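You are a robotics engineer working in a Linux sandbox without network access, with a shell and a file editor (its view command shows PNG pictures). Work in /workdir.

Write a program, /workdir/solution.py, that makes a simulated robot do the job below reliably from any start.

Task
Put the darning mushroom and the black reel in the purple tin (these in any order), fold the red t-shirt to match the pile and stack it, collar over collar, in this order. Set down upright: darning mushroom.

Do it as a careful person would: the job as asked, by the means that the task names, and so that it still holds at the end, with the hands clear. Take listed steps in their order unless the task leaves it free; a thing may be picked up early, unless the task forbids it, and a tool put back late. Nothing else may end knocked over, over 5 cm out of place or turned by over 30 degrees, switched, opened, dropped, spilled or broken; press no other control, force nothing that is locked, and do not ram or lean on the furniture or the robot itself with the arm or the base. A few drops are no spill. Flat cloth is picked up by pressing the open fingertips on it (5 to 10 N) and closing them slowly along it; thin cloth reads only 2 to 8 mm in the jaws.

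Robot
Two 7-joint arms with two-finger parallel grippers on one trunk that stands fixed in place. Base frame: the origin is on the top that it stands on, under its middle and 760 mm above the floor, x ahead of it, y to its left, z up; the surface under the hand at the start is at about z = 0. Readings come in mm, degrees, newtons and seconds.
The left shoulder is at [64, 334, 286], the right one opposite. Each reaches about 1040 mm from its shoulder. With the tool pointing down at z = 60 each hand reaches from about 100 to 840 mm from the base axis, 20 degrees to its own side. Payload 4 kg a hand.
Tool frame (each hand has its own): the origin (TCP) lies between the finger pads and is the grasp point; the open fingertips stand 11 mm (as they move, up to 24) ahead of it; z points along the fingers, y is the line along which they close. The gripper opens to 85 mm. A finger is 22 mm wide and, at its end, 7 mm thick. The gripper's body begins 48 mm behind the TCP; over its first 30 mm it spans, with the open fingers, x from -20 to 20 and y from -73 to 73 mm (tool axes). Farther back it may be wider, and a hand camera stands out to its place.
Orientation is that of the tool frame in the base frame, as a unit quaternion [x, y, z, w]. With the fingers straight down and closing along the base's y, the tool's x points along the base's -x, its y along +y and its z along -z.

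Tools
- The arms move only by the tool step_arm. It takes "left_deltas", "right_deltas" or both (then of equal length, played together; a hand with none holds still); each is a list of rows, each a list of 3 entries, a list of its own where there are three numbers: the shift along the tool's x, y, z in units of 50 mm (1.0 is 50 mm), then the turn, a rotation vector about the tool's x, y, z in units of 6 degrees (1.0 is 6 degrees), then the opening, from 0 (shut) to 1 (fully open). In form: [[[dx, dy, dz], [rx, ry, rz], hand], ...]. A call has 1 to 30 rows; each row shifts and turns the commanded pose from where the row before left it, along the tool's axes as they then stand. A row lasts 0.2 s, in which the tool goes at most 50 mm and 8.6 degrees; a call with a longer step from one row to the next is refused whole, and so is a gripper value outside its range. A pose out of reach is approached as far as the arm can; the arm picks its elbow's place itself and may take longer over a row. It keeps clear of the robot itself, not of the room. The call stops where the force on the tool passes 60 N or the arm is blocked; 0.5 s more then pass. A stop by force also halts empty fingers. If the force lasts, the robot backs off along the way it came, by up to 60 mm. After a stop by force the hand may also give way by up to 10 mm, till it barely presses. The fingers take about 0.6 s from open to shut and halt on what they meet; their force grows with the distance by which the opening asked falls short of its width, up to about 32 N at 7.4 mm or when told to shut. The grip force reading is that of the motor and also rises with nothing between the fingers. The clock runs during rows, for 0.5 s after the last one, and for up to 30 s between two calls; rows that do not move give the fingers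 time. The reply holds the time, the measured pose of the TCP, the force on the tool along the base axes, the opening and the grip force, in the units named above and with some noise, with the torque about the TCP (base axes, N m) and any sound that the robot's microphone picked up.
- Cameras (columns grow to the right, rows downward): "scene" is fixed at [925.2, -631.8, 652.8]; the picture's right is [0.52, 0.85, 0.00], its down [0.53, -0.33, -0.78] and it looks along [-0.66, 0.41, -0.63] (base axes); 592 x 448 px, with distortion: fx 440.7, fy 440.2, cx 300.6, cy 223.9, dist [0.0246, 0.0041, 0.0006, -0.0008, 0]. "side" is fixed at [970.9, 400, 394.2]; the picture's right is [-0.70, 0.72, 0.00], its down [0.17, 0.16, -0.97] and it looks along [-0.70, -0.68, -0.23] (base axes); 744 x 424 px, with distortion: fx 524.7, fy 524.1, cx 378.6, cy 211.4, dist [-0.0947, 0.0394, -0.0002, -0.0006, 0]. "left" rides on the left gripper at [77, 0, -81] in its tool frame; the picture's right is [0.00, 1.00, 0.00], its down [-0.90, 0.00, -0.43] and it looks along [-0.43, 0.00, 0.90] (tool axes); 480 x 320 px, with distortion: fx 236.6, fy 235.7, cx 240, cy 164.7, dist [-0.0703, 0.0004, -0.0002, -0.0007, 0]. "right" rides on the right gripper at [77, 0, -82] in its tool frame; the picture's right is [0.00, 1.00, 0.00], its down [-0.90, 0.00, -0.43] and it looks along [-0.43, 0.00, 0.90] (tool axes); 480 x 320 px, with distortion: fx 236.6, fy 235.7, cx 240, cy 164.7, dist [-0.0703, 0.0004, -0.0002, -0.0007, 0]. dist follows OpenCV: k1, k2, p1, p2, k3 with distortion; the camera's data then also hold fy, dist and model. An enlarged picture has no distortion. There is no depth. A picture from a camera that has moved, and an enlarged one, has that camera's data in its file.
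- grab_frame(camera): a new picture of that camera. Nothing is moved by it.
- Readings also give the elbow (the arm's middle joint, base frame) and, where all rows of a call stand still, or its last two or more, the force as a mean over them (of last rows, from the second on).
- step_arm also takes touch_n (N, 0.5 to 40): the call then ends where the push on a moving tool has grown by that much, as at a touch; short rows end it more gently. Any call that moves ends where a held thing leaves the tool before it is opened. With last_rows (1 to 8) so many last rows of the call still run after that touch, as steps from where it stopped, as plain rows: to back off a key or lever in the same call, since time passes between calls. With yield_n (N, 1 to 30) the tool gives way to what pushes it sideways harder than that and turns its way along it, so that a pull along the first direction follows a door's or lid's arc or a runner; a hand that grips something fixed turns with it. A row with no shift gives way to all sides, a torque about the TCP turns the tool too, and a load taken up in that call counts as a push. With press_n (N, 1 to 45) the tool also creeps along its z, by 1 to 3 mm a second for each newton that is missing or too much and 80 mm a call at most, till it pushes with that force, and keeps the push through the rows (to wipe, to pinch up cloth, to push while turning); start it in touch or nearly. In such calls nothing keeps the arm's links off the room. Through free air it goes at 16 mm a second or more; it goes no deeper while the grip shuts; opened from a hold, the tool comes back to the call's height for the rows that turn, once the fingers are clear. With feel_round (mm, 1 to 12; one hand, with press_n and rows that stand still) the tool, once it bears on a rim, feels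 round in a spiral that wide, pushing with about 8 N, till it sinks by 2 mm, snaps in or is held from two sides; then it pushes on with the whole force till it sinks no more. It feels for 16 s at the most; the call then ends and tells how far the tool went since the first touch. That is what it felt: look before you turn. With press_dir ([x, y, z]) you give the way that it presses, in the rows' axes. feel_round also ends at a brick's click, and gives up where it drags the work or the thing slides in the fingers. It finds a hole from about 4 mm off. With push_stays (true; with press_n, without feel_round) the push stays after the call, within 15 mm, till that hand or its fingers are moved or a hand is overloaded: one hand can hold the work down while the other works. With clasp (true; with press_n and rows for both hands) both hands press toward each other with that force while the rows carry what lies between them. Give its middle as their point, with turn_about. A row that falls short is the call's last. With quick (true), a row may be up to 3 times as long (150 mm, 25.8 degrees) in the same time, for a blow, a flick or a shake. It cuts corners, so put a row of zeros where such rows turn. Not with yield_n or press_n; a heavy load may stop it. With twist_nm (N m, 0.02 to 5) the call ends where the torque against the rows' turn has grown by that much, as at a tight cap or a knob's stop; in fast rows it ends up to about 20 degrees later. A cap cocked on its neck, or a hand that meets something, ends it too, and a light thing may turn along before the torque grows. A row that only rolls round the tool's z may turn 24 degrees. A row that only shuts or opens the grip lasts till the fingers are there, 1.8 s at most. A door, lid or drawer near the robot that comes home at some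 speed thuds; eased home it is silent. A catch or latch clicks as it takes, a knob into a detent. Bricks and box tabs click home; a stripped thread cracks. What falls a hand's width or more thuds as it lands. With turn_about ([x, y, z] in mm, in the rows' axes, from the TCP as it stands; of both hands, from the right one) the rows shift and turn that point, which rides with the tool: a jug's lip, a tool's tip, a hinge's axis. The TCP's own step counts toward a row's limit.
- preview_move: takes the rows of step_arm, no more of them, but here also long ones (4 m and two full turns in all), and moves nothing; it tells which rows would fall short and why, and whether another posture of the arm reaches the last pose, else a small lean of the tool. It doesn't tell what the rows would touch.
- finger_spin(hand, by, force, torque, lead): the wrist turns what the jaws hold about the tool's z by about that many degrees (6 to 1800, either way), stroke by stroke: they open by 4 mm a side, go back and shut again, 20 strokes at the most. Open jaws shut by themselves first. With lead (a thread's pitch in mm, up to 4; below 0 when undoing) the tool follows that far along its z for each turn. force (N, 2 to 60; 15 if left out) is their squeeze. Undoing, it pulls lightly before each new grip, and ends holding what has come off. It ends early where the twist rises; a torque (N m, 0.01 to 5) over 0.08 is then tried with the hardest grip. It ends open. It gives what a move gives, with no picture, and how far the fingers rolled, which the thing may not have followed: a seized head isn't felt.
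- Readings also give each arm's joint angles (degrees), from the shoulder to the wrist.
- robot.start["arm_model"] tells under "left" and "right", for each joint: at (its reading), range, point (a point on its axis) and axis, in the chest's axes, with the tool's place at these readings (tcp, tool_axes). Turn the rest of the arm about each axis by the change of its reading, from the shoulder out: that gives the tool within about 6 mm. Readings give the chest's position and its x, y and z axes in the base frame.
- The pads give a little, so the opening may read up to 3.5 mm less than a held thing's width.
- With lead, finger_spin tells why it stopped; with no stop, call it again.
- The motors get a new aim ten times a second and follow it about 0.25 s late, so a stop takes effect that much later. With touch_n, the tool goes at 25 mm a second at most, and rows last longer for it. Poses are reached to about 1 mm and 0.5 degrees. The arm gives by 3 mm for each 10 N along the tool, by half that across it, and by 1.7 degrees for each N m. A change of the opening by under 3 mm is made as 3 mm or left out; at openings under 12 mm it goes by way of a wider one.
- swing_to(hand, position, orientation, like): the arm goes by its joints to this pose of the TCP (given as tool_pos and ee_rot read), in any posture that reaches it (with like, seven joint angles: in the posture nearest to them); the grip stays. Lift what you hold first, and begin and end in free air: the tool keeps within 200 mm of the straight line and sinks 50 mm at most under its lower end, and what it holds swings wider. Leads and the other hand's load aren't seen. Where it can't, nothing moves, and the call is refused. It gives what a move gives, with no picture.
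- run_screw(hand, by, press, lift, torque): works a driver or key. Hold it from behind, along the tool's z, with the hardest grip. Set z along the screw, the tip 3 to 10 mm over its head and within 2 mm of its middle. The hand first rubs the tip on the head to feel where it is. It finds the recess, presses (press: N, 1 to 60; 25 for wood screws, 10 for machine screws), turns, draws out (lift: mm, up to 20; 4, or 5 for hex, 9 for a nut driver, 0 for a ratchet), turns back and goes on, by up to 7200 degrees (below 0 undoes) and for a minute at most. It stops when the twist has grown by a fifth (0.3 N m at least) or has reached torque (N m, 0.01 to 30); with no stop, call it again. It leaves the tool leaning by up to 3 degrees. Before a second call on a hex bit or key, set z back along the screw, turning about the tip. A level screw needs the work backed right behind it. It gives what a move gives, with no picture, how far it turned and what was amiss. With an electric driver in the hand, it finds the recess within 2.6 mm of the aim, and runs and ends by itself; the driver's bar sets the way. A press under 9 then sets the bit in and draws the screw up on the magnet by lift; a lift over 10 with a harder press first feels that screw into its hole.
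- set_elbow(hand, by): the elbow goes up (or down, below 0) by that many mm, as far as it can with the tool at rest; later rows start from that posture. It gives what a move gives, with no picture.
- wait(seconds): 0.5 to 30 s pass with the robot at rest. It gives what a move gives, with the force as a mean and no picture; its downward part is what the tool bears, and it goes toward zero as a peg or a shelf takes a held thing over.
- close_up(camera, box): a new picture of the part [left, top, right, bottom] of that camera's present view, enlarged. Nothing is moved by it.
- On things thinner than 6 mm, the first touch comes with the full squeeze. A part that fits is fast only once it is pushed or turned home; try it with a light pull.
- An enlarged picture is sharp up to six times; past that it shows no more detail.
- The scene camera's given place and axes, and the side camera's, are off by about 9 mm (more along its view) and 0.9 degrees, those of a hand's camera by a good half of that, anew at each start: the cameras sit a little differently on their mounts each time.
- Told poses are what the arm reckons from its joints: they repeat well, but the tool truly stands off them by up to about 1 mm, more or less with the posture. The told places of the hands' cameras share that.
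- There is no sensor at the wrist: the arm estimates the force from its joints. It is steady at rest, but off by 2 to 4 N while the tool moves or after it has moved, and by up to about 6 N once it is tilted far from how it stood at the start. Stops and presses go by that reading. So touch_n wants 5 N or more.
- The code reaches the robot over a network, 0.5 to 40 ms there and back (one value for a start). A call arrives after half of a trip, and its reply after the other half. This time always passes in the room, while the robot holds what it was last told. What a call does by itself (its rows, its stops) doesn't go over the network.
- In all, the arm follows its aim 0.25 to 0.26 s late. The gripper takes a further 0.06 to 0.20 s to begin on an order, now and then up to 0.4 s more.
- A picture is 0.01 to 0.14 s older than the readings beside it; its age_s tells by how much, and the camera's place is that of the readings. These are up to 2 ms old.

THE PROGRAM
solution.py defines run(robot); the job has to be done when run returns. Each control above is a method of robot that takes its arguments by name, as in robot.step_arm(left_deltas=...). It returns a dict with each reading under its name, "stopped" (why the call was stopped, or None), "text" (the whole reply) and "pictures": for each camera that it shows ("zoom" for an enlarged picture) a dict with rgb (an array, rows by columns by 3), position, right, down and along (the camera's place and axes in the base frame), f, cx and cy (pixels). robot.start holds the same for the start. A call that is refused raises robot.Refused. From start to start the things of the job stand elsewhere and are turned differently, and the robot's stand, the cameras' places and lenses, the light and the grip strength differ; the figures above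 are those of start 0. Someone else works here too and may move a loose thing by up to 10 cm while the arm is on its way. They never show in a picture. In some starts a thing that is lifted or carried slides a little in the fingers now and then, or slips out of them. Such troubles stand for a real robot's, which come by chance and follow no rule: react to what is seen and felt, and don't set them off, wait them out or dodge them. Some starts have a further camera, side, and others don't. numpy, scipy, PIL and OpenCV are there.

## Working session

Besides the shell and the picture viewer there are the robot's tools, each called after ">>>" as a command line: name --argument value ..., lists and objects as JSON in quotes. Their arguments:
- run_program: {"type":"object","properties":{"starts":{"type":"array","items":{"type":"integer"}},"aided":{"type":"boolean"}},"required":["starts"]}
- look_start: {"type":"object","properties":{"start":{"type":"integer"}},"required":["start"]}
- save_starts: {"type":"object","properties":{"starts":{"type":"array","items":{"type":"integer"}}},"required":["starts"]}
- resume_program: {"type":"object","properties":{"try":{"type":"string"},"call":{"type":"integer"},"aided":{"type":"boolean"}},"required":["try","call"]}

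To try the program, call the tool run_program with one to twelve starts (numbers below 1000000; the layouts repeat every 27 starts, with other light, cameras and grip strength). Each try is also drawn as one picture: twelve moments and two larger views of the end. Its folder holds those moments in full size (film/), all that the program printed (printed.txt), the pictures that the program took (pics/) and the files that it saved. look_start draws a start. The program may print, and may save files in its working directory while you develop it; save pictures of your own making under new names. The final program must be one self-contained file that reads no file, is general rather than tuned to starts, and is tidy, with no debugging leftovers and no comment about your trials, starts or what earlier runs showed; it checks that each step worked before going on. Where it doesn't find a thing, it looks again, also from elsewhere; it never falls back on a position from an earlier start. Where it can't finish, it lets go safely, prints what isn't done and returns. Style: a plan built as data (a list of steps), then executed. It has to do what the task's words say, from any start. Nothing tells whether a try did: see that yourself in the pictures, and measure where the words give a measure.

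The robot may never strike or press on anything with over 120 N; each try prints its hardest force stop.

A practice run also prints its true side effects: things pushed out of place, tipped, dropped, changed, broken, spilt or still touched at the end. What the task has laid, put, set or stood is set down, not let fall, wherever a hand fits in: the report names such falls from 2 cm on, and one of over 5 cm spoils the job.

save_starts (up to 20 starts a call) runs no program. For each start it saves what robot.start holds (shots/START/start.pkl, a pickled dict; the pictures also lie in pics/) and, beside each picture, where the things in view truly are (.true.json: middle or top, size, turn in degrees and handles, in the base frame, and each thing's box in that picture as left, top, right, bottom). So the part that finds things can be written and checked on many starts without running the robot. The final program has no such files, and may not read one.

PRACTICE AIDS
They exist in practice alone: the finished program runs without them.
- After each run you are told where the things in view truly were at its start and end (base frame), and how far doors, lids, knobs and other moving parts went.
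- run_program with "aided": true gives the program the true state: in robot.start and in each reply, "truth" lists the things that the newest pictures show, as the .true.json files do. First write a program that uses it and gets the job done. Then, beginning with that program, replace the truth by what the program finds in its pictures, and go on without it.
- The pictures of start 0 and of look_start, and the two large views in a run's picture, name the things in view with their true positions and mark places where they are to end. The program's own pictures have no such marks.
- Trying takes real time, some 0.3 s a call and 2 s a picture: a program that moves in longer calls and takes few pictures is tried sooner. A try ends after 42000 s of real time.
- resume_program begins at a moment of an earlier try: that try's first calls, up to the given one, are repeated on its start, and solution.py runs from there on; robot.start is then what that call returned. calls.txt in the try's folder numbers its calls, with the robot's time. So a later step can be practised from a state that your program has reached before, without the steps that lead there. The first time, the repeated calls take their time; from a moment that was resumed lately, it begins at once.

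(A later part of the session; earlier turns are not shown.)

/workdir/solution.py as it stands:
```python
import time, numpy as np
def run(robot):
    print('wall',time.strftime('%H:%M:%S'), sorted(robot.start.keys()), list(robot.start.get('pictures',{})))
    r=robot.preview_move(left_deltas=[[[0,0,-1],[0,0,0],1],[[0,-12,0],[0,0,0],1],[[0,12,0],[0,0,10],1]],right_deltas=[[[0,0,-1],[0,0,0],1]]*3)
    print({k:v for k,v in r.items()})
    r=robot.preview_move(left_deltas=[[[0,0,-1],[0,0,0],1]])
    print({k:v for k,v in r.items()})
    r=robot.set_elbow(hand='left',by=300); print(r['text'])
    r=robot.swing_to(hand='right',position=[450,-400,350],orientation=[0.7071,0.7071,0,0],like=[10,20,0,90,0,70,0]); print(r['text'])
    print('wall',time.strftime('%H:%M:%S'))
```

View /workdir/view/a.png

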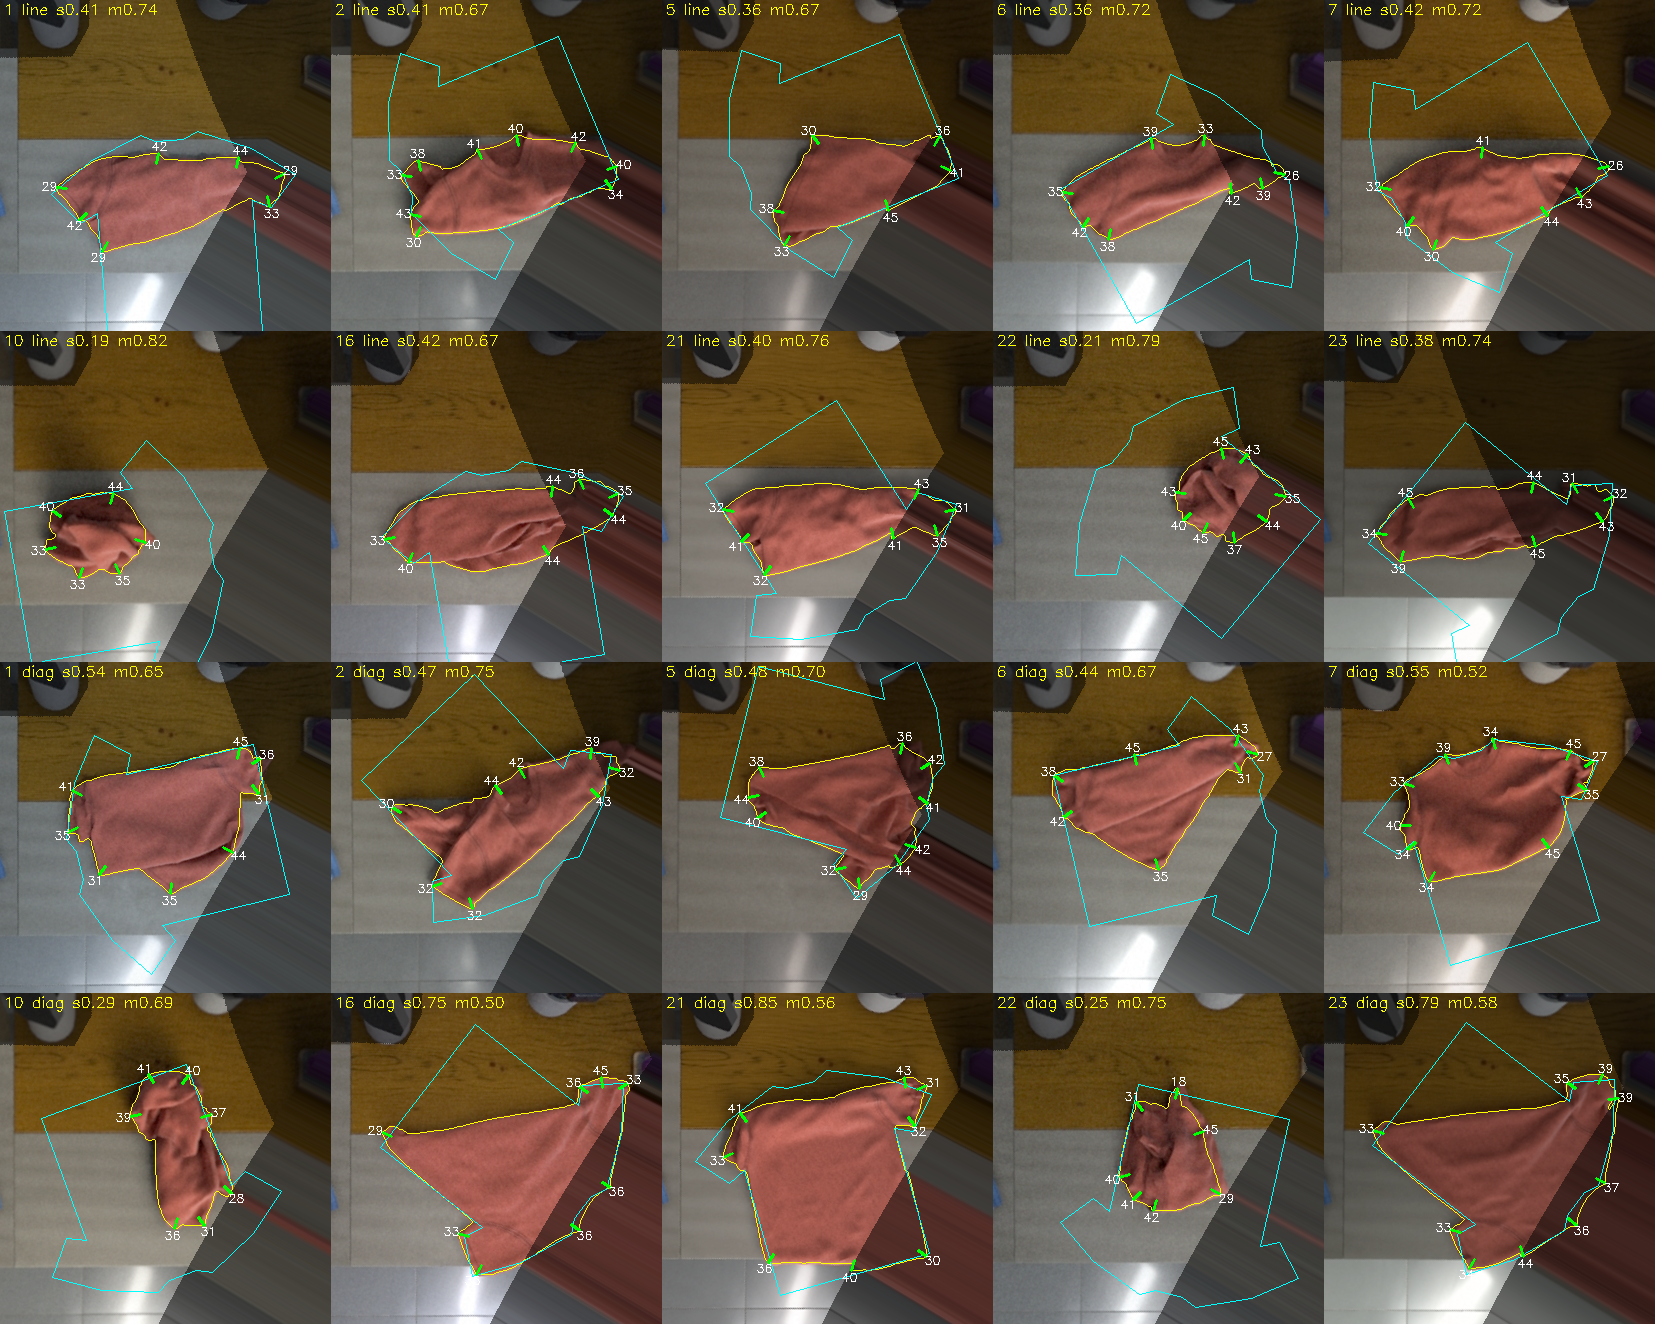

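```bash
cd /workdir; ls; ls src dev runs; wc -l src/*; cat src/a_base.py src/b_arms.py
```

```text
__pycache__
dev
pics
runs
shots
solution.py
src
start0
view
dev:
common.py
e1.py
e2.py
e3.py
kin.py
lib0.py
lib1.py
mock0.py
mont.py
o.py
sheet.py
t.py
t_see.py
top.py

runs:
003_start1
004_start1
005_start1
005_start16
005_start2
005_start6
006_start1
006_start10
006_start16
006_start2
006_start21
006_start22
006_start23
006_start5
006_start6
006_start7
007_start1
007_start10
007_start16
007_start2
007_start21
007_start22
007_start23
007_start5
007_start6
007_start7
008_start23
009_start16

src:
a_base.py
b_arms.py
c_sight.py
d_shirt.py
  104 src/a_base.py
  229 src/b_arms.py
   97 src/c_sight.py
   75 src/d_shirt.py
  505 total
"""Put the darning mushroom and the black reel in the purple tin, then fold the red t-shirt onto the pile.

Lengths are in mm and angles in degrees, in the robot's base frame. A hand's pose is the vector
(x, y, z, yaw, tilt_x, tilt_y, opening): the place of its shut fingertips, the heading of its camera
side, and the lean of its fingers from straight down.
"""
import itertools
from dataclasses import dataclass, replace

import cv2
import numpy as np
from scipy import ndimage, optimize
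from scipy.spatial.transform import Rotation

HANDS = ("left", "right")
YAW, TILT, GAP = 3, slice(4, 6), 6
OPEN = 85.0


class Trouble(Exception):
    """A step did not go as planned."""


# ---------------------------------------------------------------- geometry

def wrap(angle, period=360):
    return (angle + period / 2) % period - period / 2


def norm(v):
    return np.linalg.norm(v, axis=-1)


def unit(v):
    v = np.asarray(v, float)
    return v / np.maximum(norm(v), 1e-9)[..., None]


def dot(a, b):
    return np.sum(a * b, axis=-1)


def heading(v):
    return np.degrees(np.arctan2(v[..., 1], v[..., 0]))


def toward(angle):
    return np.stack([np.cos(np.radians(angle)), np.sin(np.radians(angle))], -1)


def left_of(v):
    return np.stack([-v[..., 1], v[..., 0]], -1)


def over(value, scale):
    """A penalty that is zero up to 0 and reaches one at the scale."""
    return (np.maximum(value, 0) / scale) ** 2


@dataclass
class Frame:
    """A place and a direction on the table; origin and axis may also be arrays of many."""
    origin: np.ndarray
    axis: np.ndarray

    def at(self, along, across=0.0):
        return self.origin + along * self.axis + across * left_of(self.axis)

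    def local(self, points):
        offset = points - self.origin
        return np.stack([dot(offset, self.axis), dot(offset, left_of(self.axis))], -1)


class Sheet:
    """A square raster on a level plane, with rows along x and columns along y."""

    def __init__(self, centre, half, step):
        self.corner, self.step = np.asarray(centre[:2], float) - half, step
        ticks = np.arange(0, 2 * half + step, step)
        self.points = self.corner + np.stack(np.meshgrid(ticks, ticks, indexing="ij"), -1)

    def read(self, image, points):
        index = np.rint((points - self.corner) / self.step).astype(int).clip(0, len(image) - 1)
        return image[index[..., 0], index[..., 1]]

    def fill(self, polygon):
        image = np.zeros(self.points.shape[:2], np.uint8)
        corners = (np.asarray(polygon) - self.corner)[:, ::-1] / self.step
        return cv2.fillPoly(image, [np.rint(corners * 16).astype(np.int32)], 1, shift=4) > 0

    def distance(self, mask):
        """Distance from the mask, negative inside it."""
        def depth(m):
            return cv2.distanceTransform(m.astype(np.uint8), cv2.DIST_L2, 5).clip(0, 1e4)
        return (depth(~mask) - depth(mask) + np.where(mask, 0.5, -0.5)) * self.step

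    def outline(self, mask):
        contours = cv2.findContours(mask.astype(np.uint8), cv2.RETR_EXTERNAL, cv2.CHAIN_APPROX_NONE)[0]
        return self.corner + self.step * max(contours, key=len)[:, 0, ::-1]

    def area(self, mask):
        return mask.sum() * self.step ** 2


# ---------------------------------------------------------------- the arms

UPPER_ARM, FOREARM, WRIST_TO_TCP, FINGERTIP = 421.0, 314.0, 310.0, 24.0
HAND_BALLS = np.array([
    (0, 0, 5, 16), (0, 0, -28, 26), (0, 42, -60, 28), (0, -42, -60, 28), (0, 0, -100, 42), (80, 0, -92, 25),
    (-50, 0, -112, 20), (56, 26, -152, 26), (56, -26, -152, 26), (0, 0, -155, 46), (0, 0, -210, 46),
    (0, 0, -260, 50), (0, 0, -310, 58)], float)
FOREARM_BALLS = np.array([(0.22, 52), (0.48, 58), (0.74, 68), (1.0, 80)])
UPPER_BALLS = np.array([(0.0, 60), (0.27, 60), (0.52, 66), (0.76, 72)])
RADII = np.r_[HAND_BALLS[:, 3], FOREARM_BALLS[:, 1], UPPER_BALLS[:, 1]]
ANY_TILT = np.array([t for t in itertools.product(np.arange(-77.0, 78, 7), repeat=2) if np.hypot(*t) < 80])
FEASIBLE = 4.0


def tool_axes(yaw, tilts):
    tilts = np.atleast_2d(tilts)
    lean = Rotation.from_rotvec(np.c_[tilts[:, 1], -tilts[:, 0], np.zeros(len(tilts))], degrees=True)
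    c, s = toward(yaw)
    return lean.as_matrix() @ np.array([[c, s, 0], [s, -c, 0], [0, 0, -1]])


def axes_of(pose):
    return tool_axes(pose[YAW], pose[TILT])[0]


def tcp_of(pose):
    return pose[:3] - FINGERTIP * axes_of(pose)[:, 2]


def finger_length(gap):
    """How far the fingertips stand ahead of the TCP at this opening."""
    return FINGERTIP - 57 * (1 - np.sqrt(1 - ((gap / 2 - 5) / 57) ** 2))


def moved(pose, by=(0.0, 0.0), up=0.0, gap=None):
    return np.r_[pose[:2] + by, pose[2] + up, pose[3:6], pose[GAP] if gap is None else gap]


@dataclass
class Aim:
    """Where a hand has to be; its tilt is left to the planner, which keeps it near the liked one."""
    point: np.ndarray
    yaw: float
    gap: float = 0.0
    liked: tuple = (0.0, 0.0)
    tilts: np.ndarray = None


class Planner:
    """Rates and chooses hand poses by the reach of the arms and by the room around them."""

    def __init__(self, start):
        self.shoulder = {}
        for hand in HANDS:
            joints = np.array(start["arm_model"][hand]["point"]) + start["chest position"]
            self.shoulder[hand] = np.r_[joints[0, :2], joints[1, 2]]
        self.columns = [(s[:2], 50.0, s[2] + 50) for s in self.shoulder.values()]
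        self.columns += [(np.zeros(2), 60.0, 135.0), (np.zeros(2), 25.0, 1500.0)]
        self.heights = None
        self.radii, self.levels = np.arange(10.0, 1300, 10), np.arange(0.0, 601, 50)
        radial = np.c_[np.arange(-45.0, 71, 5), np.zeros(24)]
        spots = np.stack(np.meshgrid(self.radii, [0.0], self.levels, indexing="ij"), -1)[:, 0, :, None]
        strain = self.posture(np.r_[0, 0, self.shoulder["left"][2]], spots, tool_axes(0, radial), 0)[0]
        self.reach_table = (strain + (radial[:, 0] / 50) ** 2).min(-1)

    @staticmethod
    def posture(shoulder, point, axes, yaw):
        """Strain, elbow and wrist of an arm that holds its elbow up."""
        fingers = axes[..., 2]
        wrist = point - (FINGERTIP + WRIST_TO_TCP) * fingers
        span = wrist - shoulder
        length, radius = norm(span), norm(span[..., :2])
        out = unit(span * [1, 1, 0])
        reach = length.clip(120, UPPER_ARM + FOREARM - 1)
        rise = np.arctan2(span[..., 2], radius) + np.arccos(
            (UPPER_ARM ** 2 + reach ** 2 - FOREARM ** 2) / (2 * UPPER_ARM * reach))
        elbow = shoulder + UPPER_ARM * (np.cos(rise)[..., None] * out + np.sin(rise)[..., None] * [0, 0, 1])
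        forearm = unit(wrist - elbow)
        hinge = unit(np.cross(forearm, fingers))
        bend = np.degrees(np.arccos(dot(forearm, fingers).clip(-1, 1)))
        swing = np.degrees(np.arccos(dot(hinge, np.cross([0, 0, 1], out)).clip(-1, 1)))
        roll = np.degrees(np.arctan2(dot(axes[..., 0], hinge), dot(axes[..., 0], np.cross(fingers, hinge))))
        turn = yaw - heading(span)
        roll = np.abs(turn + wrap(roll - turn))
        strain = (over(length - 680, 22) + over(305 - length, 25) + over(200 - radius, 80) + over(bend - 100, 8)
                  + over(30 - bend, 12) + over(swing - 50, 25) + over(roll - 140, 13))
        return strain, elbow, wrist

    def reach(self, hand, points, z):
        """A quick rating of many places for one hand."""
        column = self.reach_table[:, np.abs(self.levels - z).argmin()]
        cost = np.interp(norm(points - self.shoulder[hand][:2]), self.radii, column)
        return cost + over(125 - norm(points), 25)

    def bearing(self, hand, point):
        return heading(np.asarray(point)[:2] - self.shoulder[hand][:2])

    def options(self, hand, aim):
        """Tilts for an aim, with the balls that make up the arm and the cost of each."""
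        tilts = ANY_TILT if aim.tilts is None else np.atleast_2d(aim.tilts)
        axes, shoulder = tool_axes(aim.yaw, tilts), self.shoulder[hand]
        cost, elbow, wrist = self.posture(shoulder, aim.point, axes, aim.yaw)
        balls = np.concatenate([
            aim.point + (HAND_BALLS[:, :3] - [0, 0, FINGERTIP]) @ axes.transpose(0, 2, 1),
            wrist[:, None] + FOREARM_BALLS[:, :1] * (elbow - wrist)[:, None],
            shoulder + UPPER_BALLS[:, :1] * (elbow - shoulder)[:, None]], 1)
        outer, radii = balls[:, :len(HAND_BALLS) + 2], RADII[:len(HAND_BALLS) + 2]
        for centre, radius, top in self.columns:
            room = np.hypot((norm(outer[..., :2] - centre) - radius).clip(0), (outer[..., 2] - top).clip(0))
            cost = cost + over(30 - (room - radii).min(1), 10)
        floor = self.heights(outer[:, 2:, :2]) if self.heights else 0
        cost = cost + over(10 - (outer[:, 2:, 2] - radii[2:] - floor).min(1), 6)
        return tilts, balls, cost + (norm(tilts - aim.liked) / 50) ** 2

    @staticmethod
    def clash(balls, others):
        squares = dot(balls, balls)[..., None] + dot(others, others) - 2 * balls @ others.T
        room = np.sqrt(squares.clip(0)) - RADII[:, None] - RADII
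        return over(42 - room.min((1, 2)), 13)

    def balls(self, hand, pose):
        return self.options(hand, Aim(pose[:3], pose[YAW], tilts=pose[TILT]))[1][0]

    def fit(self, aims, standing=None):
        """Poses for the aimed hands and their cost, with any other hand standing where it is."""
        options = {hand: self.options(hand, aim) for hand, aim in aims.items()}
        pick = {hand: option[2].argmin() for hand, option in options.items()}
        balls = {hand: self.balls(hand, pose) for hand, pose in (standing or {}).items() if hand not in aims}
        balls.update({hand: options[hand][1][pick[hand]] for hand in aims})
        clash = self.clash(balls["left"][None], balls["right"])[0] if len(balls) == 2 else 0.0
        for weight in (0.03, 0.2, 1.0) if clash > 0.05 else ():
            for hand, (_, shapes, cost) in options.items():
                clashes = self.clash(shapes, balls[HANDS[hand == "left"]])
                pick[hand] = (cost + weight * clashes).argmin()
                balls[hand], clash = shapes[pick[hand]], clashes[pick[hand]]
        poses = {h: np.r_[aim.point, aim.yaw, options[h][0][pick[h]], aim.gap] for h, aim in aims.items()}
        return poses, clash + sum(options[hand][2][pick[hand]] for hand in aims)

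    def fit_path(self, path, standing=None):
        fits = [self.fit(aims, standing) for aims in path]
        return [poses for poses, _ in fits], max(cost for _, cost in fits)

    def rate_way(self, start, end):
        """The worst cost along the straight way between two sets of poses, their tilts being free of cost."""
        costs = []
        for share in (0.2, 0.4, 0.6, 0.8, 1.0):
            poses = {hand: start[hand] + share * (end.get(hand, start[hand]) - start[hand]) for hand in start}
            costs.append(self.fit({h: Aim(p[:3], p[YAW], liked=p[TILT], tilts=p[TILT]) for h, p in poses.items()})[1])
        return max(costs)


class Arms:
    """Moves the hands through poses and tells when they do not get there."""

    def __init__(self, robot, planner):
        self.robot, self.planner, self.reply = robot, planner, robot.start
        self.pose = {}
        self.accept_measured()

    def measured(self, hand, near_yaw=None):
        axes = Rotation.from_quat(self.reply[hand + "_ee_rot"]).as_matrix()
        point = self.reply[hand + "_tool_pos"] + FINGERTIP * axes[:, 2]
        tilt = unit(axes[:2, 2]) * np.degrees(np.arccos(np.clip(-axes[2, 2], -1, 1)))
        yaw = -heading(axes[:, 0] @ tool_axes(0, tilt)[0])
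        near_yaw = self.planner.bearing(hand, point) if near_yaw is None else near_yaw
        return np.r_[point, near_yaw + wrap(yaw - near_yaw), tilt, self.gap(hand)]

    def accept_measured(self):
        for hand in HANDS:
            old = self.pose.get(hand)
            pose = self.measured(hand, None if old is None else old[YAW])
            self.pose[hand] = pose if old is None else moved(pose, gap=old[GAP])

    def gap(self, hand):
        return float(self.reply[hand + "_finger_gap"])

    def force(self, hand):
        return np.array(self.reply[hand + "_ft_force"], float)

    def now(self, hand):
        return moved(self.measured(hand, self.pose[hand][YAW]), gap=self.pose[hand][GAP])

    @staticmethod
    def row(before, after):
        axes = axes_of(before)
        return ((tcp_of(after) - tcp_of(before)) @ axes,
                Rotation.from_matrix(axes.T @ axes_of(after)).as_rotvec(degrees=True))

    def move(self, *waypoints, step=46.0, rows=1, slack=25.0, **options):
        """Runs through waypoints ({hand: pose}); returns False if a touch that was asked for ended it."""
        hands = [hand for hand in HANDS if any(hand in waypoint for waypoint in waypoints)]
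        track = [{hand: self.now(hand) for hand in hands}]
        for waypoint in waypoints:
            start = track[-1]
            end = {**start, **waypoint}
            count = rows
            while True:
                leg = [{h: start[h] + (end[h] - start[h]) * k / count for h in hands} for k in range(count + 1)]
                steps = [self.row(a[h], b[h]) for a, b in zip(leg, leg[1:]) for h in hands]
                excess = max(max(norm(shift) / step, norm(turn) / 8.2) for shift, turn in steps)
                if excess <= 1:
                    break
                count = max(count + 1, int(count * excess))
            track += leg[1:]
        calls = -(-(len(track) - 1) // 30)
        for part in np.array_split(np.array(track[1:]), calls):
            self.send(list(part), options)
            if self.reply["stopped"]:
                self.accept_measured()
                if "touch_n" in options:
                    return False
                raise Trouble(self.reply["stopped"])
            if max(norm(self.now(hand)[:3] - self.pose[hand][:3]) for hand in hands) > slack:
                self.accept_measured()
                raise Trouble("a hand did not reach its pose")
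        return True

    def send(self, track, options):
        deltas = {}
        for hand in track[0]:
            poses = [self.now(hand)] + [poses[hand] for poses in track]
            deltas[hand + "_deltas"] = [
                [list(shift / max(50.0, norm(shift) * 1.004)), list(turn / max(6.0, norm(turn) / 1.425)),
                 float(np.clip(after[GAP] / OPEN, 0, 1))]
                for (shift, turn), after in zip(map(self.row, poses, poses[1:]), poses[1:])]
            self.pose[hand] = poses[-1]
        self.reply = self.robot.step_arm(**deltas, **options)
```

```bash
cd /workdir; cat src/c_sight.py src/d_shirt.py; cat dev/t_see.py dev/common.py
```

```text
# ---------------------------------------------------------------- sight

class View:
    """A picture with its camera; `hidden` marks the pixels that the robot itself covers."""

    def __init__(self, picture):
        self.rgb = picture["rgb"]
        self.position = np.array(picture["position"], float)
        self.axes = np.array([picture[name] for name in ("right", "down", "along")], float)
        self.focal = np.array([picture["f"], picture.get("fy", picture["f"])], float)
        self.centre = np.array([picture["cx"], picture["cy"]], float)
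        self.lens = np.array(picture.get("dist") if picture.get("dist") is not None else np.zeros(5), float)
        self.hidden = np.zeros(self.rgb.shape[:2], np.uint8)

    def project(self, points):
        """Pixels of points, far outside the picture for those that the lens does not see."""
        local = (points - self.position) @ self.axes.T
        depth = np.maximum(local[..., 2], 1.0)
        x, y = local[..., 0] / depth, local[..., 1] / depth
        square = np.minimum(x * x + y * y, 2.5)
        k1, k2, p1, p2, k3 = self.lens
        scale = 1 + square * (k1 + square * (k2 + square * k3))
        bent = np.stack([x * scale + 2 * p1 * x * y + p2 * (square + 2 * x * x),
                         y * scale + p1 * (square + 2 * y * y) + 2 * p2 * x * y], -1)
        return (bent * self.focal + self.centre).clip(-4000, 4000)

    def cast(self, pixels, z):
        """Where the rays through these pixels meet the level z."""
        matrix = np.array([[self.focal[0], 0, self.centre[0]], [0, self.focal[1], self.centre[1]], [0, 0, 1]])
        flat = cv2.undistortPoints(np.reshape(pixels, (-1, 1, 2)).astype(float), matrix, self.lens)[:, 0]
        rays = np.c_[flat, np.ones(len(flat))] @ self.axes
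        points = self.position + rays * ((z - self.position[2]) / np.minimum(rays[:, 2], -0.02))[:, None]
        return points[:, :2].reshape(np.shape(pixels))

    def hide_balls(self, balls, radii):
        for ball, radius in zip(balls, radii):
            depth = (ball - self.position) @ self.axes[2]
            if depth > radius + 10:
                size = self.focal[0] * radius * norm(ball - self.position) / depth ** 2
                cv2.circle(self.hidden, tuple(int(v) for v in self.project(ball)), int(size) + 2, 1, -1)

    def hide_fingers(self, pose):
        half, tip = pose[GAP] / 2, finger_length(pose[GAP])
        for side in (1, -1):
            corners = np.array([(x * width, side * y, z) for x in (1, -1) for width, y, z in (
                (14, half - 3, tip + 4), (14, half + 12, tip + 4), (15, half - 3, tip - 42),
                (17, half + 24, tip - 36), (22, 0, -52), (22, 76, -45), (22, 76, -75), (22, 0, -75))])
            pixels = self.project(tcp_of(pose) + corners @ axes_of(pose).T)
            cv2.fillConvexPoly(self.hidden, cv2.convexHull(pixels.astype(np.int32)), 1)

    def from_above(self, sheet, z):
        """The picture laid on the level z, and where that level is in sight."""
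        pixels = self.project(np.dstack([sheet.points, np.full(sheet.points.shape[:2], z)])).astype(np.float32)
        seen = cv2.remap(1 - self.hidden, pixels, None, cv2.INTER_NEAREST, borderValue=0) > 0
        return cv2.remap(self.rgb, pixels, None, cv2.INTER_LINEAR, borderMode=cv2.BORDER_REPLICATE), seen

    def slant(self, point):
        """How far off a place is, reckoned worse the flatter the camera sees it."""
        offset = np.r_[point[:2], 0] - self.position
        return norm(offset) ** 3 / offset[2] ** 2


def tints(rgb):
    """Log ratios red to green and green to blue, and the brightness."""
    smooth = cv2.GaussianBlur(rgb.astype(np.float32), (0, 0), 0.8) + 3
    log = np.log(smooth)
    return log[..., 0] - log[..., 1], log[..., 1] - log[..., 2], smooth.max(-1)


def is_red(rgb):
    warm, yellow, bright = tints(rgb)
    return (warm > 0.48) & (yellow > -0.2) & (yellow < 0.5) & (bright > 28)


def largest(mask):
    labels, count = ndimage.label(mask)
    return labels == 1 + np.bincount(labels.ravel())[1:].argmax() if count else mask


def tidy(mask, size=3):
    return cv2.morphologyEx(mask.astype(np.uint8), cv2.MORPH_OPEN, np.ones((size, size), np.uint8)) > 0


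def silhouette(views, sheet, z, colour, near, margin=12.0):
    """The shape of that colour on the level z: by the best view, filled in and trimmed by the others."""
    mask = np.zeros(sheet.points.shape[:2], bool)
    known, refuted = mask.copy(), mask.copy()
    for rank, view in enumerate(sorted(views, key=lambda view: view.slant(near))):
        rgb, seen = view.from_above(sheet, z)
        match = colour(rgb) & seen
        mask |= match & ~known
        known |= seen
        if rank == 1:
            refuted = sheet.distance(match | ~seen) > margin
    return ndimage.binary_fill_holes(largest(tidy(mask & ~refuted))), known


# ---------------------------------------------------------------- the shirt

# Landmarks of one half of the flat shirt: along it from the hem, and across from its middle.
HEM, ARMPIT, CUFF_FOOT, CUFF_TOP, SHOULDER, NECK = (0, 155), (260, 155), (243, 191), (305, 245), (365, 162), (408, 57)
HALF_PATTERN = np.array([HEM, ARMPIT, CUFF_FOOT, CUFF_TOP, SHOULDER, NECK, (394, 28)], float)
PATTERN = np.r_[HALF_PATTERN, HALF_PATTERN[::-1] * [1, -1]]
PATTERN_SHEET = Sheet((200, 0), 520, 2.0)
PATTERN_MASK = PATTERN_SHEET.fill(PATTERN)
PATTERN_DISTANCE = PATTERN_SHEET.distance(PATTERN_MASK)
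PATTERN_MIDDLE = PATTERN_SHEET.points[PATTERN_MASK].mean(0)[0]


@dataclass
class Tip:
    """A place on the cloth's outline; `share` is how much of the ground around it is cloth."""
    point: np.ndarray
    inward: np.ndarray
    share: float = 0.25


class Cloth:
    """The shirt as seen from above."""

    def __init__(self, sheet, mask):
        self.sheet, self.mask = sheet, mask
        self.points = sheet.points[mask]
        self.centre = self.points.mean(0)
        self.outline = sheet.outline(mask)
        self.spread = sheet.area(mask) / PATTERN_SHEET.area(PATTERN_MASK)

    def tip_at(self, point, radius=35.0):
        around = self.points[norm(self.points - point) < radius]
        return Tip(point, unit(around.mean(0) - point), len(around) * self.sheet.step ** 2 / (np.pi * radius ** 2))

    def tips(self):
        """The corners of the outline, the sharpest first."""
        size = int(35 / self.sheet.step)
        disc = cv2.getStructuringElement(cv2.MORPH_ELLIPSE, (2 * size + 1,) * 2).astype(np.float32)
        share = self.sheet.read(cv2.filter2D(self.mask.astype(np.float32), -1, disc / disc.sum()), self.outline)
        tips = []
        for index in np.argsort(share):
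            if share[index] < 0.45 and all(norm(self.outline[index] - tip.point) > 45 for tip in tips):
                tips.append(self.tip_at(self.outline[index]))
        return tips

    def extreme(self, near, outward, radius):
        """The outermost point in this direction within the radius, or None."""
        close = self.outline[norm(self.outline - near) < radius]
        if len(close) == 0:
            return None
        score = close @ outward
        return close[score > score.max() - 2].mean(0)

    def fit_pattern(self):
        """The frame in which the flat shirt explains the outline best, and the misfit."""
        points = self.outline[::max(1, len(self.outline) // 140)]

        def misfit(origin, angle):
            frame = Frame(origin[..., None, :], toward(angle))
            distance = PATTERN_SHEET.read(PATTERN_DISTANCE, frame.local(points))
            return np.where(distance > 0, np.minimum(distance, 45) / 12, np.minimum(-distance, 18) / 18).mean(-1)

        shifts = np.array(list(itertools.product(np.arange(-72.0, 73, 9), repeat=2)))
        found = []
        for angle in np.arange(0.0, 360, 5):
            origins = self.centre + shifts - PATTERN_MIDDLE * toward(angle)
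            costs = misfit(origins, angle)
            found.append((costs.min(), np.r_[origins[costs.argmin()], angle]))
        fits = [optimize.minimize(lambda p: misfit(p[:2], p[2]), guess, method="Nelder-Mead", options={
            "initial_simplex": guess + np.r_[np.zeros((1, 3)), np.diag([6.0, 6.0, 2.0])], "xatol": 0.3, "fatol": 1e-3})
            for _, guess in sorted(found, key=lambda item: item[0])[:4]]
        best = min(fits, key=lambda fit: fit.fun)
        return Frame(best.x[:2], toward(best.x[2])), best.fun


import sys,pickle,glob,time
src=''.join(open(f'/workdir/src/{n}.py').read() for n in('a_base','b_arms','c_sight','d_shirt')); exec(src)
from PIL import Image
P=Planner(pickle.load(open('/workdir/shots/1/start.pkl','rb')))
def view(f):
    p=pickle.load(open(f,'rb')); v=View(p); cam=f.split('_')[-1][:-4]
    for h,q in p['q'].items():
        q=q.copy(); q[:3]+=24*axes_of(q)[:,2]
        if h==cam: v.hide_fingers(q); v.hide_balls(P.balls(h,q)[13:],RADII[13:]*.8)
        else: v.hide_balls(P.balls(h,q),RADII)
    return v
ims=[]
for tag in sys.argv[1:]:
  for i in (1,2,5,6,7,10,16,21,22,23):
    vs=[view(sorted(glob.glob(f'/workdir/runs/007_start{i}/*_{tag}_{c}.pkl'))[0]) for c in('left','right','scene')]
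    sh=Sheet((340,-110),330,2.); t=time.time(); m,k=silhouette(vs,sh,5,is_red,np.array([330,-110.])); c=Cloth(sh,m); t1=time.time(); fr,mis=c.fit_pattern(); t2=time.time(); tips=c.tips()
    im,seen=min(vs,key=lambda v:v.slant(np.array([330,-110.]))).from_above(sh,5); im=(255*(im/255.)**.7).astype('u1'); im[~seen]//=2
    px=lambda p:np.rint((p-sh.corner)/2)[...,::-1].astype(np.int32)
    cv2.polylines(im,[px(c.outline)],True,(255,255,0),1); cv2.polylines(im,[px(np.array([fr.at(*p) for p in PATTERN]))],True,(0,255,255),1)
    for tp in tips: cv2.line(im,px(tp.point),px(tp.point+20*tp.inward),(0,255,0),2); cv2.putText(im,f'{tp.share*100:.0f}',px(tp.point-14*tp.inward)-[8,-4],0,.4,(255,255,255),1)
    cv2.putText(im,f'{i} {tag} s{c.spread:.2f} m{mis:.2f}',(3,14),0,.5,(255,255,0),1); ims.append(im)
print(t1-t,t2-t1)
Image.fromarray(np.vstack([np.hstack(ims[i:i+5]) for i in range(0,len(ims),5)])).save('/workdir/view/a.png')
import pickle,json,numpy as np,cv2
from PIL import Image
def load(i): return pickle.load(open(f'/workdir/shots/{i}/start.pkl','rb'))
def proj(p,P):
    P=np.asarray(P,float)-np.asarray(p['position'])
    z=P@p['along']; x=P@p['right']/z; y=P@p['down']/z
    d=p.get('dist')
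    if d is not None:
        r2=x*x+y*y; k=1+d[0]*r2+d[1]*r2*r2+d[4]*r2**3
        x,y=x*k+2*d[2]*x*y+d[3]*(r2+2*x*x), y*k+d[2]*(r2+2*y*y)+2*d[3]*x*y
    return np.stack([x*p['f']+p['cx'],y*p.get('fy',p['f'])+p['cy']],-1),z
def ortho(p,x0,x1,y0,y1,s=2.,z=0):
    xs=np.arange(x1,x0,-s); ys=np.arange(y1,y0,-s)
    X,Y=np.meshgrid(xs,ys,indexing='ij')
    P=np.stack([X,Y,np.full_like(X,z)],-1)
    uv,d=proj(p,P)
    Q=P-p['position']; r=np.hypot(Q@p['right'],Q@p['down'])/np.maximum(d,1e-3)
    uv[(d<=0)|(r>1.5)]=-10
    return cv2.remap(p['rgb'],uv[...,0].astype('f'),uv[...,1].astype('f'),cv2.INTER_LINEAR)
def grid(im,x0,x1,y0,y1,s):
    im=im.copy()
    for x in range(int(np.ceil(x0/100))*100,x1,100):
        r=int((x1-x)/s); im[min(r,im.shape[0]-1),::4]=255; cv2.putText(im,str(x),(0,r),0,.4,(255,255,0),1)
    for y in range(int(np.ceil(y0/100))*100,y1,100):
        c=int((y1-y)/s); im[::4,min(c,im.shape[1]-1)]=255; cv2.putText(im,str(y),(c,12),0,.4,(255,255,0),1)
    return im
```

```bash
cd /workdir; cat dev/lib1.py | head -220; cat dev/mock0.py; cat dev/kin.py
```

```text
import time, pickle
import numpy as np, cv2
from scipy.spatial.transform import Rotation as Rot
HANDS=("left","right")
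import builtins
def print(*a,**k):
    with open('log.txt','a') as f: builtins.print(*a,file=f)

SH={'left':np.array([60,330,286.]),'right':np.array([60,-330,286.])}
def wrap(a,m=360): return (a+m/2)%m-m/2
def unit(v): v=np.asarray(v,float); return v/max(np.linalg.norm(v),1e-9)
def ang(v): return np.degrees(np.arctan2(v[1],v[0]))
def dirv(a): return np.array([np.cos(np.radians(a)),np.sin(np.radians(a))])
def perp(v): return np.array([-v[1],v[0]])
def rot_of(q): return Rot.from_rotvec([q[5],-q[4],0],degrees=True)*Rot.from_euler('ZX',[q[3],180],degrees=True)
def zaxis(t):
    t=np.radians(np.asarray(t,float)); a=np.linalg.norm(t,axis=-1,keepdims=True)
    return np.concatenate([t*np.sinc(a/np.pi),-np.cos(a)],-1)
def strain(h,p,t):
    z=zaxis(t); w=np.asarray(p,float)-310*z-SH[h]; d=np.linalg.norm(w,axis=-1); r=np.hypot(w[...,0],w[...,1])
    dd=np.clip(d,120,734); el=np.arctan2(w[...,2],r)+np.arccos(np.clip((421**2+dd**2-314**2)/(2*421*dd),-1,1))
    e=421*np.stack([w[...,0]/r*np.cos(el),w[...,1]/r*np.cos(el),np.sin(el)],-1)
    f=w-e; q6=np.degrees(np.arccos(np.clip((f*z).sum(-1)/np.linalg.norm(f,axis=-1),-1,1)))
    P=lambda v:np.maximum(v,0)**2
    return P((d-690)/30)+P((300-d)/35)+P((q6-100)/12)+P((230-r)/70)+P((32-q6)/15)
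TG=np.array([(a,b) for a in range(-84,85,4) for b in range(-84,85,4) if np.hypot(a,b)<=85],float)
def best_tilt(h,p,want=(0,0),axis=None):
    G=TG if axis is None else np.arange(-50,51,2.)[:,None]*axis
    c=strain(h,p,G)+(np.linalg.norm(G-want,axis=1)/60)**2; return G[c.argmin()]
def bearing(h,p,t=(0,0)): return ang(np.asarray(p,float)-310*zaxis(t)-SH[h])
def tip(gap): return 24-57*(1-np.sqrt(1-((gap/2-5)/57)**2))
class Bot:
    def __init__(s,robot):
        s.r=robot; s.last=robot.start; s.n=0; s.q={}
        for h in HANDS:
            g=s.last[h+'_finger_gap']; s.q[h]=s.read(h,bearing(h,s.last[h+'_tool_pos'])-s.last[h+'_joint angles'][6]*(1 if h=='left' else -1),g if g>12 else 0)
    def read(s,h,yaw,gap):
        R=Rot.from_quat(s.last[h+'_ee_rot']); z=R.apply([0,0,1]); t=unit(z[:2])*np.degrees(np.arccos(np.clip(-z[2],-1,1)))
        x=(Rot.from_rotvec([t[1],-t[0],0],degrees=True).inv()*R).apply([1,0,0])
        return np.r_[s.last[h+'_tool_pos'],yaw+wrap(ang(x)-yaw),t,gap]
    def log(s,tag,dt):
        r=s.last
        print(f"{tag} [{dt:.0f}s] t={r['time']}",r['stopped'] or '',*[f"| {h[0]} {np.round(r[h+'_tool_pos']).astype(int)} e{np.linalg.norm(s.q[h][:3]-r[h+'_tool_pos']):.0f} F{np.round(r[h+'_ft_force']).astype(int)} g{r[h+'_finger_gap']}/{r[h+'_finger_force']:.0f} j{np.round(r[h+'_joint angles']).astype(int)}".replace('  ',' ').replace('  ',' ') for h in HANDS],flush=True)
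        for l in r['text'].split('\n'):
            if not l.startswith(('left_','right_','time','chest')) and 'joints allow' not in l: print('   !',l)
    def go(s,tag,step=45,turn=8,hold=0,rows=1,left=None,right=None,**kw):
        way={h:np.atleast_2d(np.array(w,float)) for h,w in(('left',left),('right',right)) if w is not None}
        cur={h:s.read(h,s.q[h][3],s.q[h][6]) for h in way}; tr={h:[] for h in way}
        for k in range(max(map(len,way.values()))):
            nxt={h:w[min(k,len(w)-1)] for h,w in way.items()}
            n=rows
            while True:
                seg={h:cur[h]+(nxt[h]-cur[h])*np.arange(n+1)[:,None]/n for h in way}
                if all(np.linalg.norm(g[1,:3]-g[0,:3])<=step and max(np.degrees((rot_of(a).inv()*rot_of(b)).magnitude()) for a,b in zip(g,g[1:]))<=turn for g in seg.values()): break
                n+=1
            for h in way: tr[h]+=list(seg[h][1:])
            cur=nxt
        for h in way: tr[h]+=[tr[h][-1]]*hold
        N=len(tr[h]); per=int(np.ceil(N/np.ceil(N/30)))
        for a in range(0,N,per):
            args={}
            for h in way:
                p=s.read(h,s.q[h][3],s.q[h][6]); out=[]
                for q in tr[h][a:a+per]:
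                    R=rot_of(p).inv(); d=R.apply(q[:3]-p[:3]); w=(R*rot_of(q)).as_rotvec(degrees=True)
                    d*=min(1,49.8/max(np.linalg.norm(d),1e-9)); w*=min(1,8.55/max(np.linalg.norm(w),1e-9))
                    out.append([list(d/50),list(w/6),float(np.clip(q[6]/85,0,1))]); p=q
                args[h+'_deltas']=out; s.q[h]=p.copy()
            t=time.time(); s.last=s.r.step_arm(**args,**kw); s.log(tag,time.time()-t)
            if s.last['stopped']: return False
        return True
    def pic(s,tag,*cams):
        out=None
        for c in cams:
            if c not in s.r.start['pictures'] and c=='side': continue
            r=s.r.grab_frame(camera=c); p=dict(r['pictures'][c]); p['truth']=r.get('truth'); p['q']={h:s.q[h].copy() for h in HANDS}; p['time']=s.last['time']
            pickle.dump(p,open(f'p{s.n:03d}_{tag}_{c}.pkl','wb')); s.n+=1
            for t in r.get('truth') or []:
                if t['name']=='red t-shirt': out=t
        if out: print('  truth',tag,np.array(out['own_corners']+[out['neck']]).astype(int).tolist(),out['lies_open'],out['top_z'],flush=True)
        return out
    def zoom(s,tag,c,box):
        try: p=dict(s.r.close_up(camera=c,box=[int(v) for v in box])['pictures']['zoom'])
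        except Exception as e: print('zoom failed',repr(e)); return None
        pickle.dump(p,open(f'p{s.n:03d}_{tag}_z{c}.pkl','wb')); s.n+=1
        return p
def pose(h,p,yaw=None,t=None,gap=0,want=(0,0)):
    t=best_tilt(h,p,np.array(want,float)) if t is None else np.array(t,float)
    return np.r_[p,bearing(h,p,t) if yaw is None else yaw,t,gap]
def moved(q,d=(0,0,0),gap=None):
    q=q.copy(); q[:3]+=d
    if gap is not None: q[6]=gap
    return q
import sys,numpy as np,os
from common import load
from kin import Arm
from scipy.spatial.transform import Rotation as Rot
class M:
    def __init__(s,i):
        s.start=load(i); s.st=dict(s.start); s.arm={h:Arm(s.start,h) for h in('left','right')}; s.q={h:s.arm[h].q0.copy() for h in s.arm}; s.t=0
        import json
        s.start['truth']=json.load(open(f'/workdir/shots/{i}/pics/000_scene.true.json'))['things']; s.k=0
    def step_arm(s,**kw):
        txt=''
        for h in s.arm:
            rows=kw.get(h+'_deltas')
            if not rows: continue
            p=np.array(s.st[h+'_tool_pos']); R=Rot.from_quat(s.st[h+'_ee_rot']); assert len(rows)<=30
            for k,(d,w,g) in enumerate(rows):
                p=p+R.apply(np.array(d)*50); R=R*Rot.from_rotvec(np.array(w)*6,degrees=True)
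                s.q[h],e,a=s.arm[h].ik(p,R.as_matrix(),s.q[h],10)
                if e>3 or a>2: txt+=f'{h} {k} short {e:.0f} {a:.0f}; '
            x,X,_,_=s.arm[h].fk(s.q[h]); s.st[h+'_tool_pos']=list(x); s.st[h+'_ee_rot']=Rot.from_matrix(X).as_quat(); s.st[h+'_joint angles']=np.degrees(s.q[h]); s.st[h+'_finger_gap']=round(g*85); n=len(rows)
        s.t+=.2*n+.5; s.st['time']=round(s.t,1); s.st['text']=txt or 'time'; return dict(s.st)
    def grab_frame(s,camera):
        C=[[430,-40,210]]*4+[[0,0,0]]
        if s.k>=2: C=[[400,-340,0],[430,-100,0],[350,125,0],[440,-270,0],[420,60,0]]
        if s.k>=4: C=[[290,-330,0],[430,-100,0],[195,115,0],[540,-170,0],[420,60,0]]
        if s.k>=6: C=[[215,-270,0],[520,-235,0],[570,60,0],[100,0,0],[320,120,0]]
        s.kk=s.k
        return dict(pictures={camera:{}},truth=[dict(name='red t-shirt',own_corners=C[:4],neck=C[4],lies_open=0,top_z=0)])
    def close_up(s,**kw): return dict(pictures={'zoom':{}})
os.makedirs('/tmp/mock',exist_ok=True); os.chdir('/tmp/mock')
G={}; exec(open('/workdir/solution.py').read(),G)
m=M(int(sys.argv[1])); L=G['look']
def look(b,tag): m.k+=2; return L(b,tag)
G['look']=look; G['run'](m)
import numpy as np
from scipy.spatial.transform import Rotation as Rot
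def rodr(a,t):
    K=np.array([[0,-a[2],a[1]],[a[2],0,-a[0]],[-a[1],a[0],0]]); return np.eye(3)+np.sin(t)*K+(1-np.cos(t))*K@K
class Arm:
    def __init__(s,start,h):
        m=start['arm_model'][h]; c=np.array(start['chest position'])
        s.q0=np.radians(m['at']); s.lim=np.radians(m['range']); s.pt=np.array(m['point'])+c; s.ax=np.array(m['axis']); s.ax/=np.linalg.norm(s.ax,axis=1)[:,None]
        s.tcp=np.array(m['tcp'])+c; s.R0=Rot.from_matrix(np.array(m['tool_axes']).T).as_matrix()
    def fk(s,q):
        R=np.eye(3); t=np.zeros(3); P=[];A=[]
        for i in range(7):
            P.append(R@s.pt[i]+t); A.append(R@s.ax[i])
            Q=rodr(s.ax[i],q[i]-s.q0[i]); t=t+R@(s.pt[i]-Q@s.pt[i]); R=R@Q
        return R@s.tcp+t,R@s.R0,np.array(P),np.array(A)
    def ik(s,p,R,q,n=60):
        q=q.copy()
        for it in range(n):
            x,X,P,A=s.fk(q); e=np.r_[(p-x)/300,Rot.from_matrix(R@X.T).as_rotvec()]
            J=np.vstack([np.cross(A,x-P).T/300,A.T]); Ji=J.T@np.linalg.inv(J@J.T+1e-3*np.eye(6))
            mid=s.lim.mean(1); half=(s.lim[:,1]-s.lim[:,0])/2
            g=-0.05*((q-mid)/half)**5; g[2]-=0.03*q[2]
            d=Ji@e+(np.eye(7)-Ji@J)@g; d*=min(1,.3/np.abs(d).max()); q=np.clip(q+d,s.lim[:,0]+.03,s.lim[:,1]-.03)
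        x,X,P,A=s.fk(q)
        return q,np.linalg.norm(p-x),np.degrees(Rot.from_matrix(R@X.T).magnitude())
if __name__=='__main__':
    from common import *
    np.set_printoptions(precision=1,suppress=True)
    s=load(1)
    for h in('left','right'):
        a=Arm(s,h); x,X,P,A=a.fk(np.zeros(7)); print(h,x,X,P,A,sep='\n')
```

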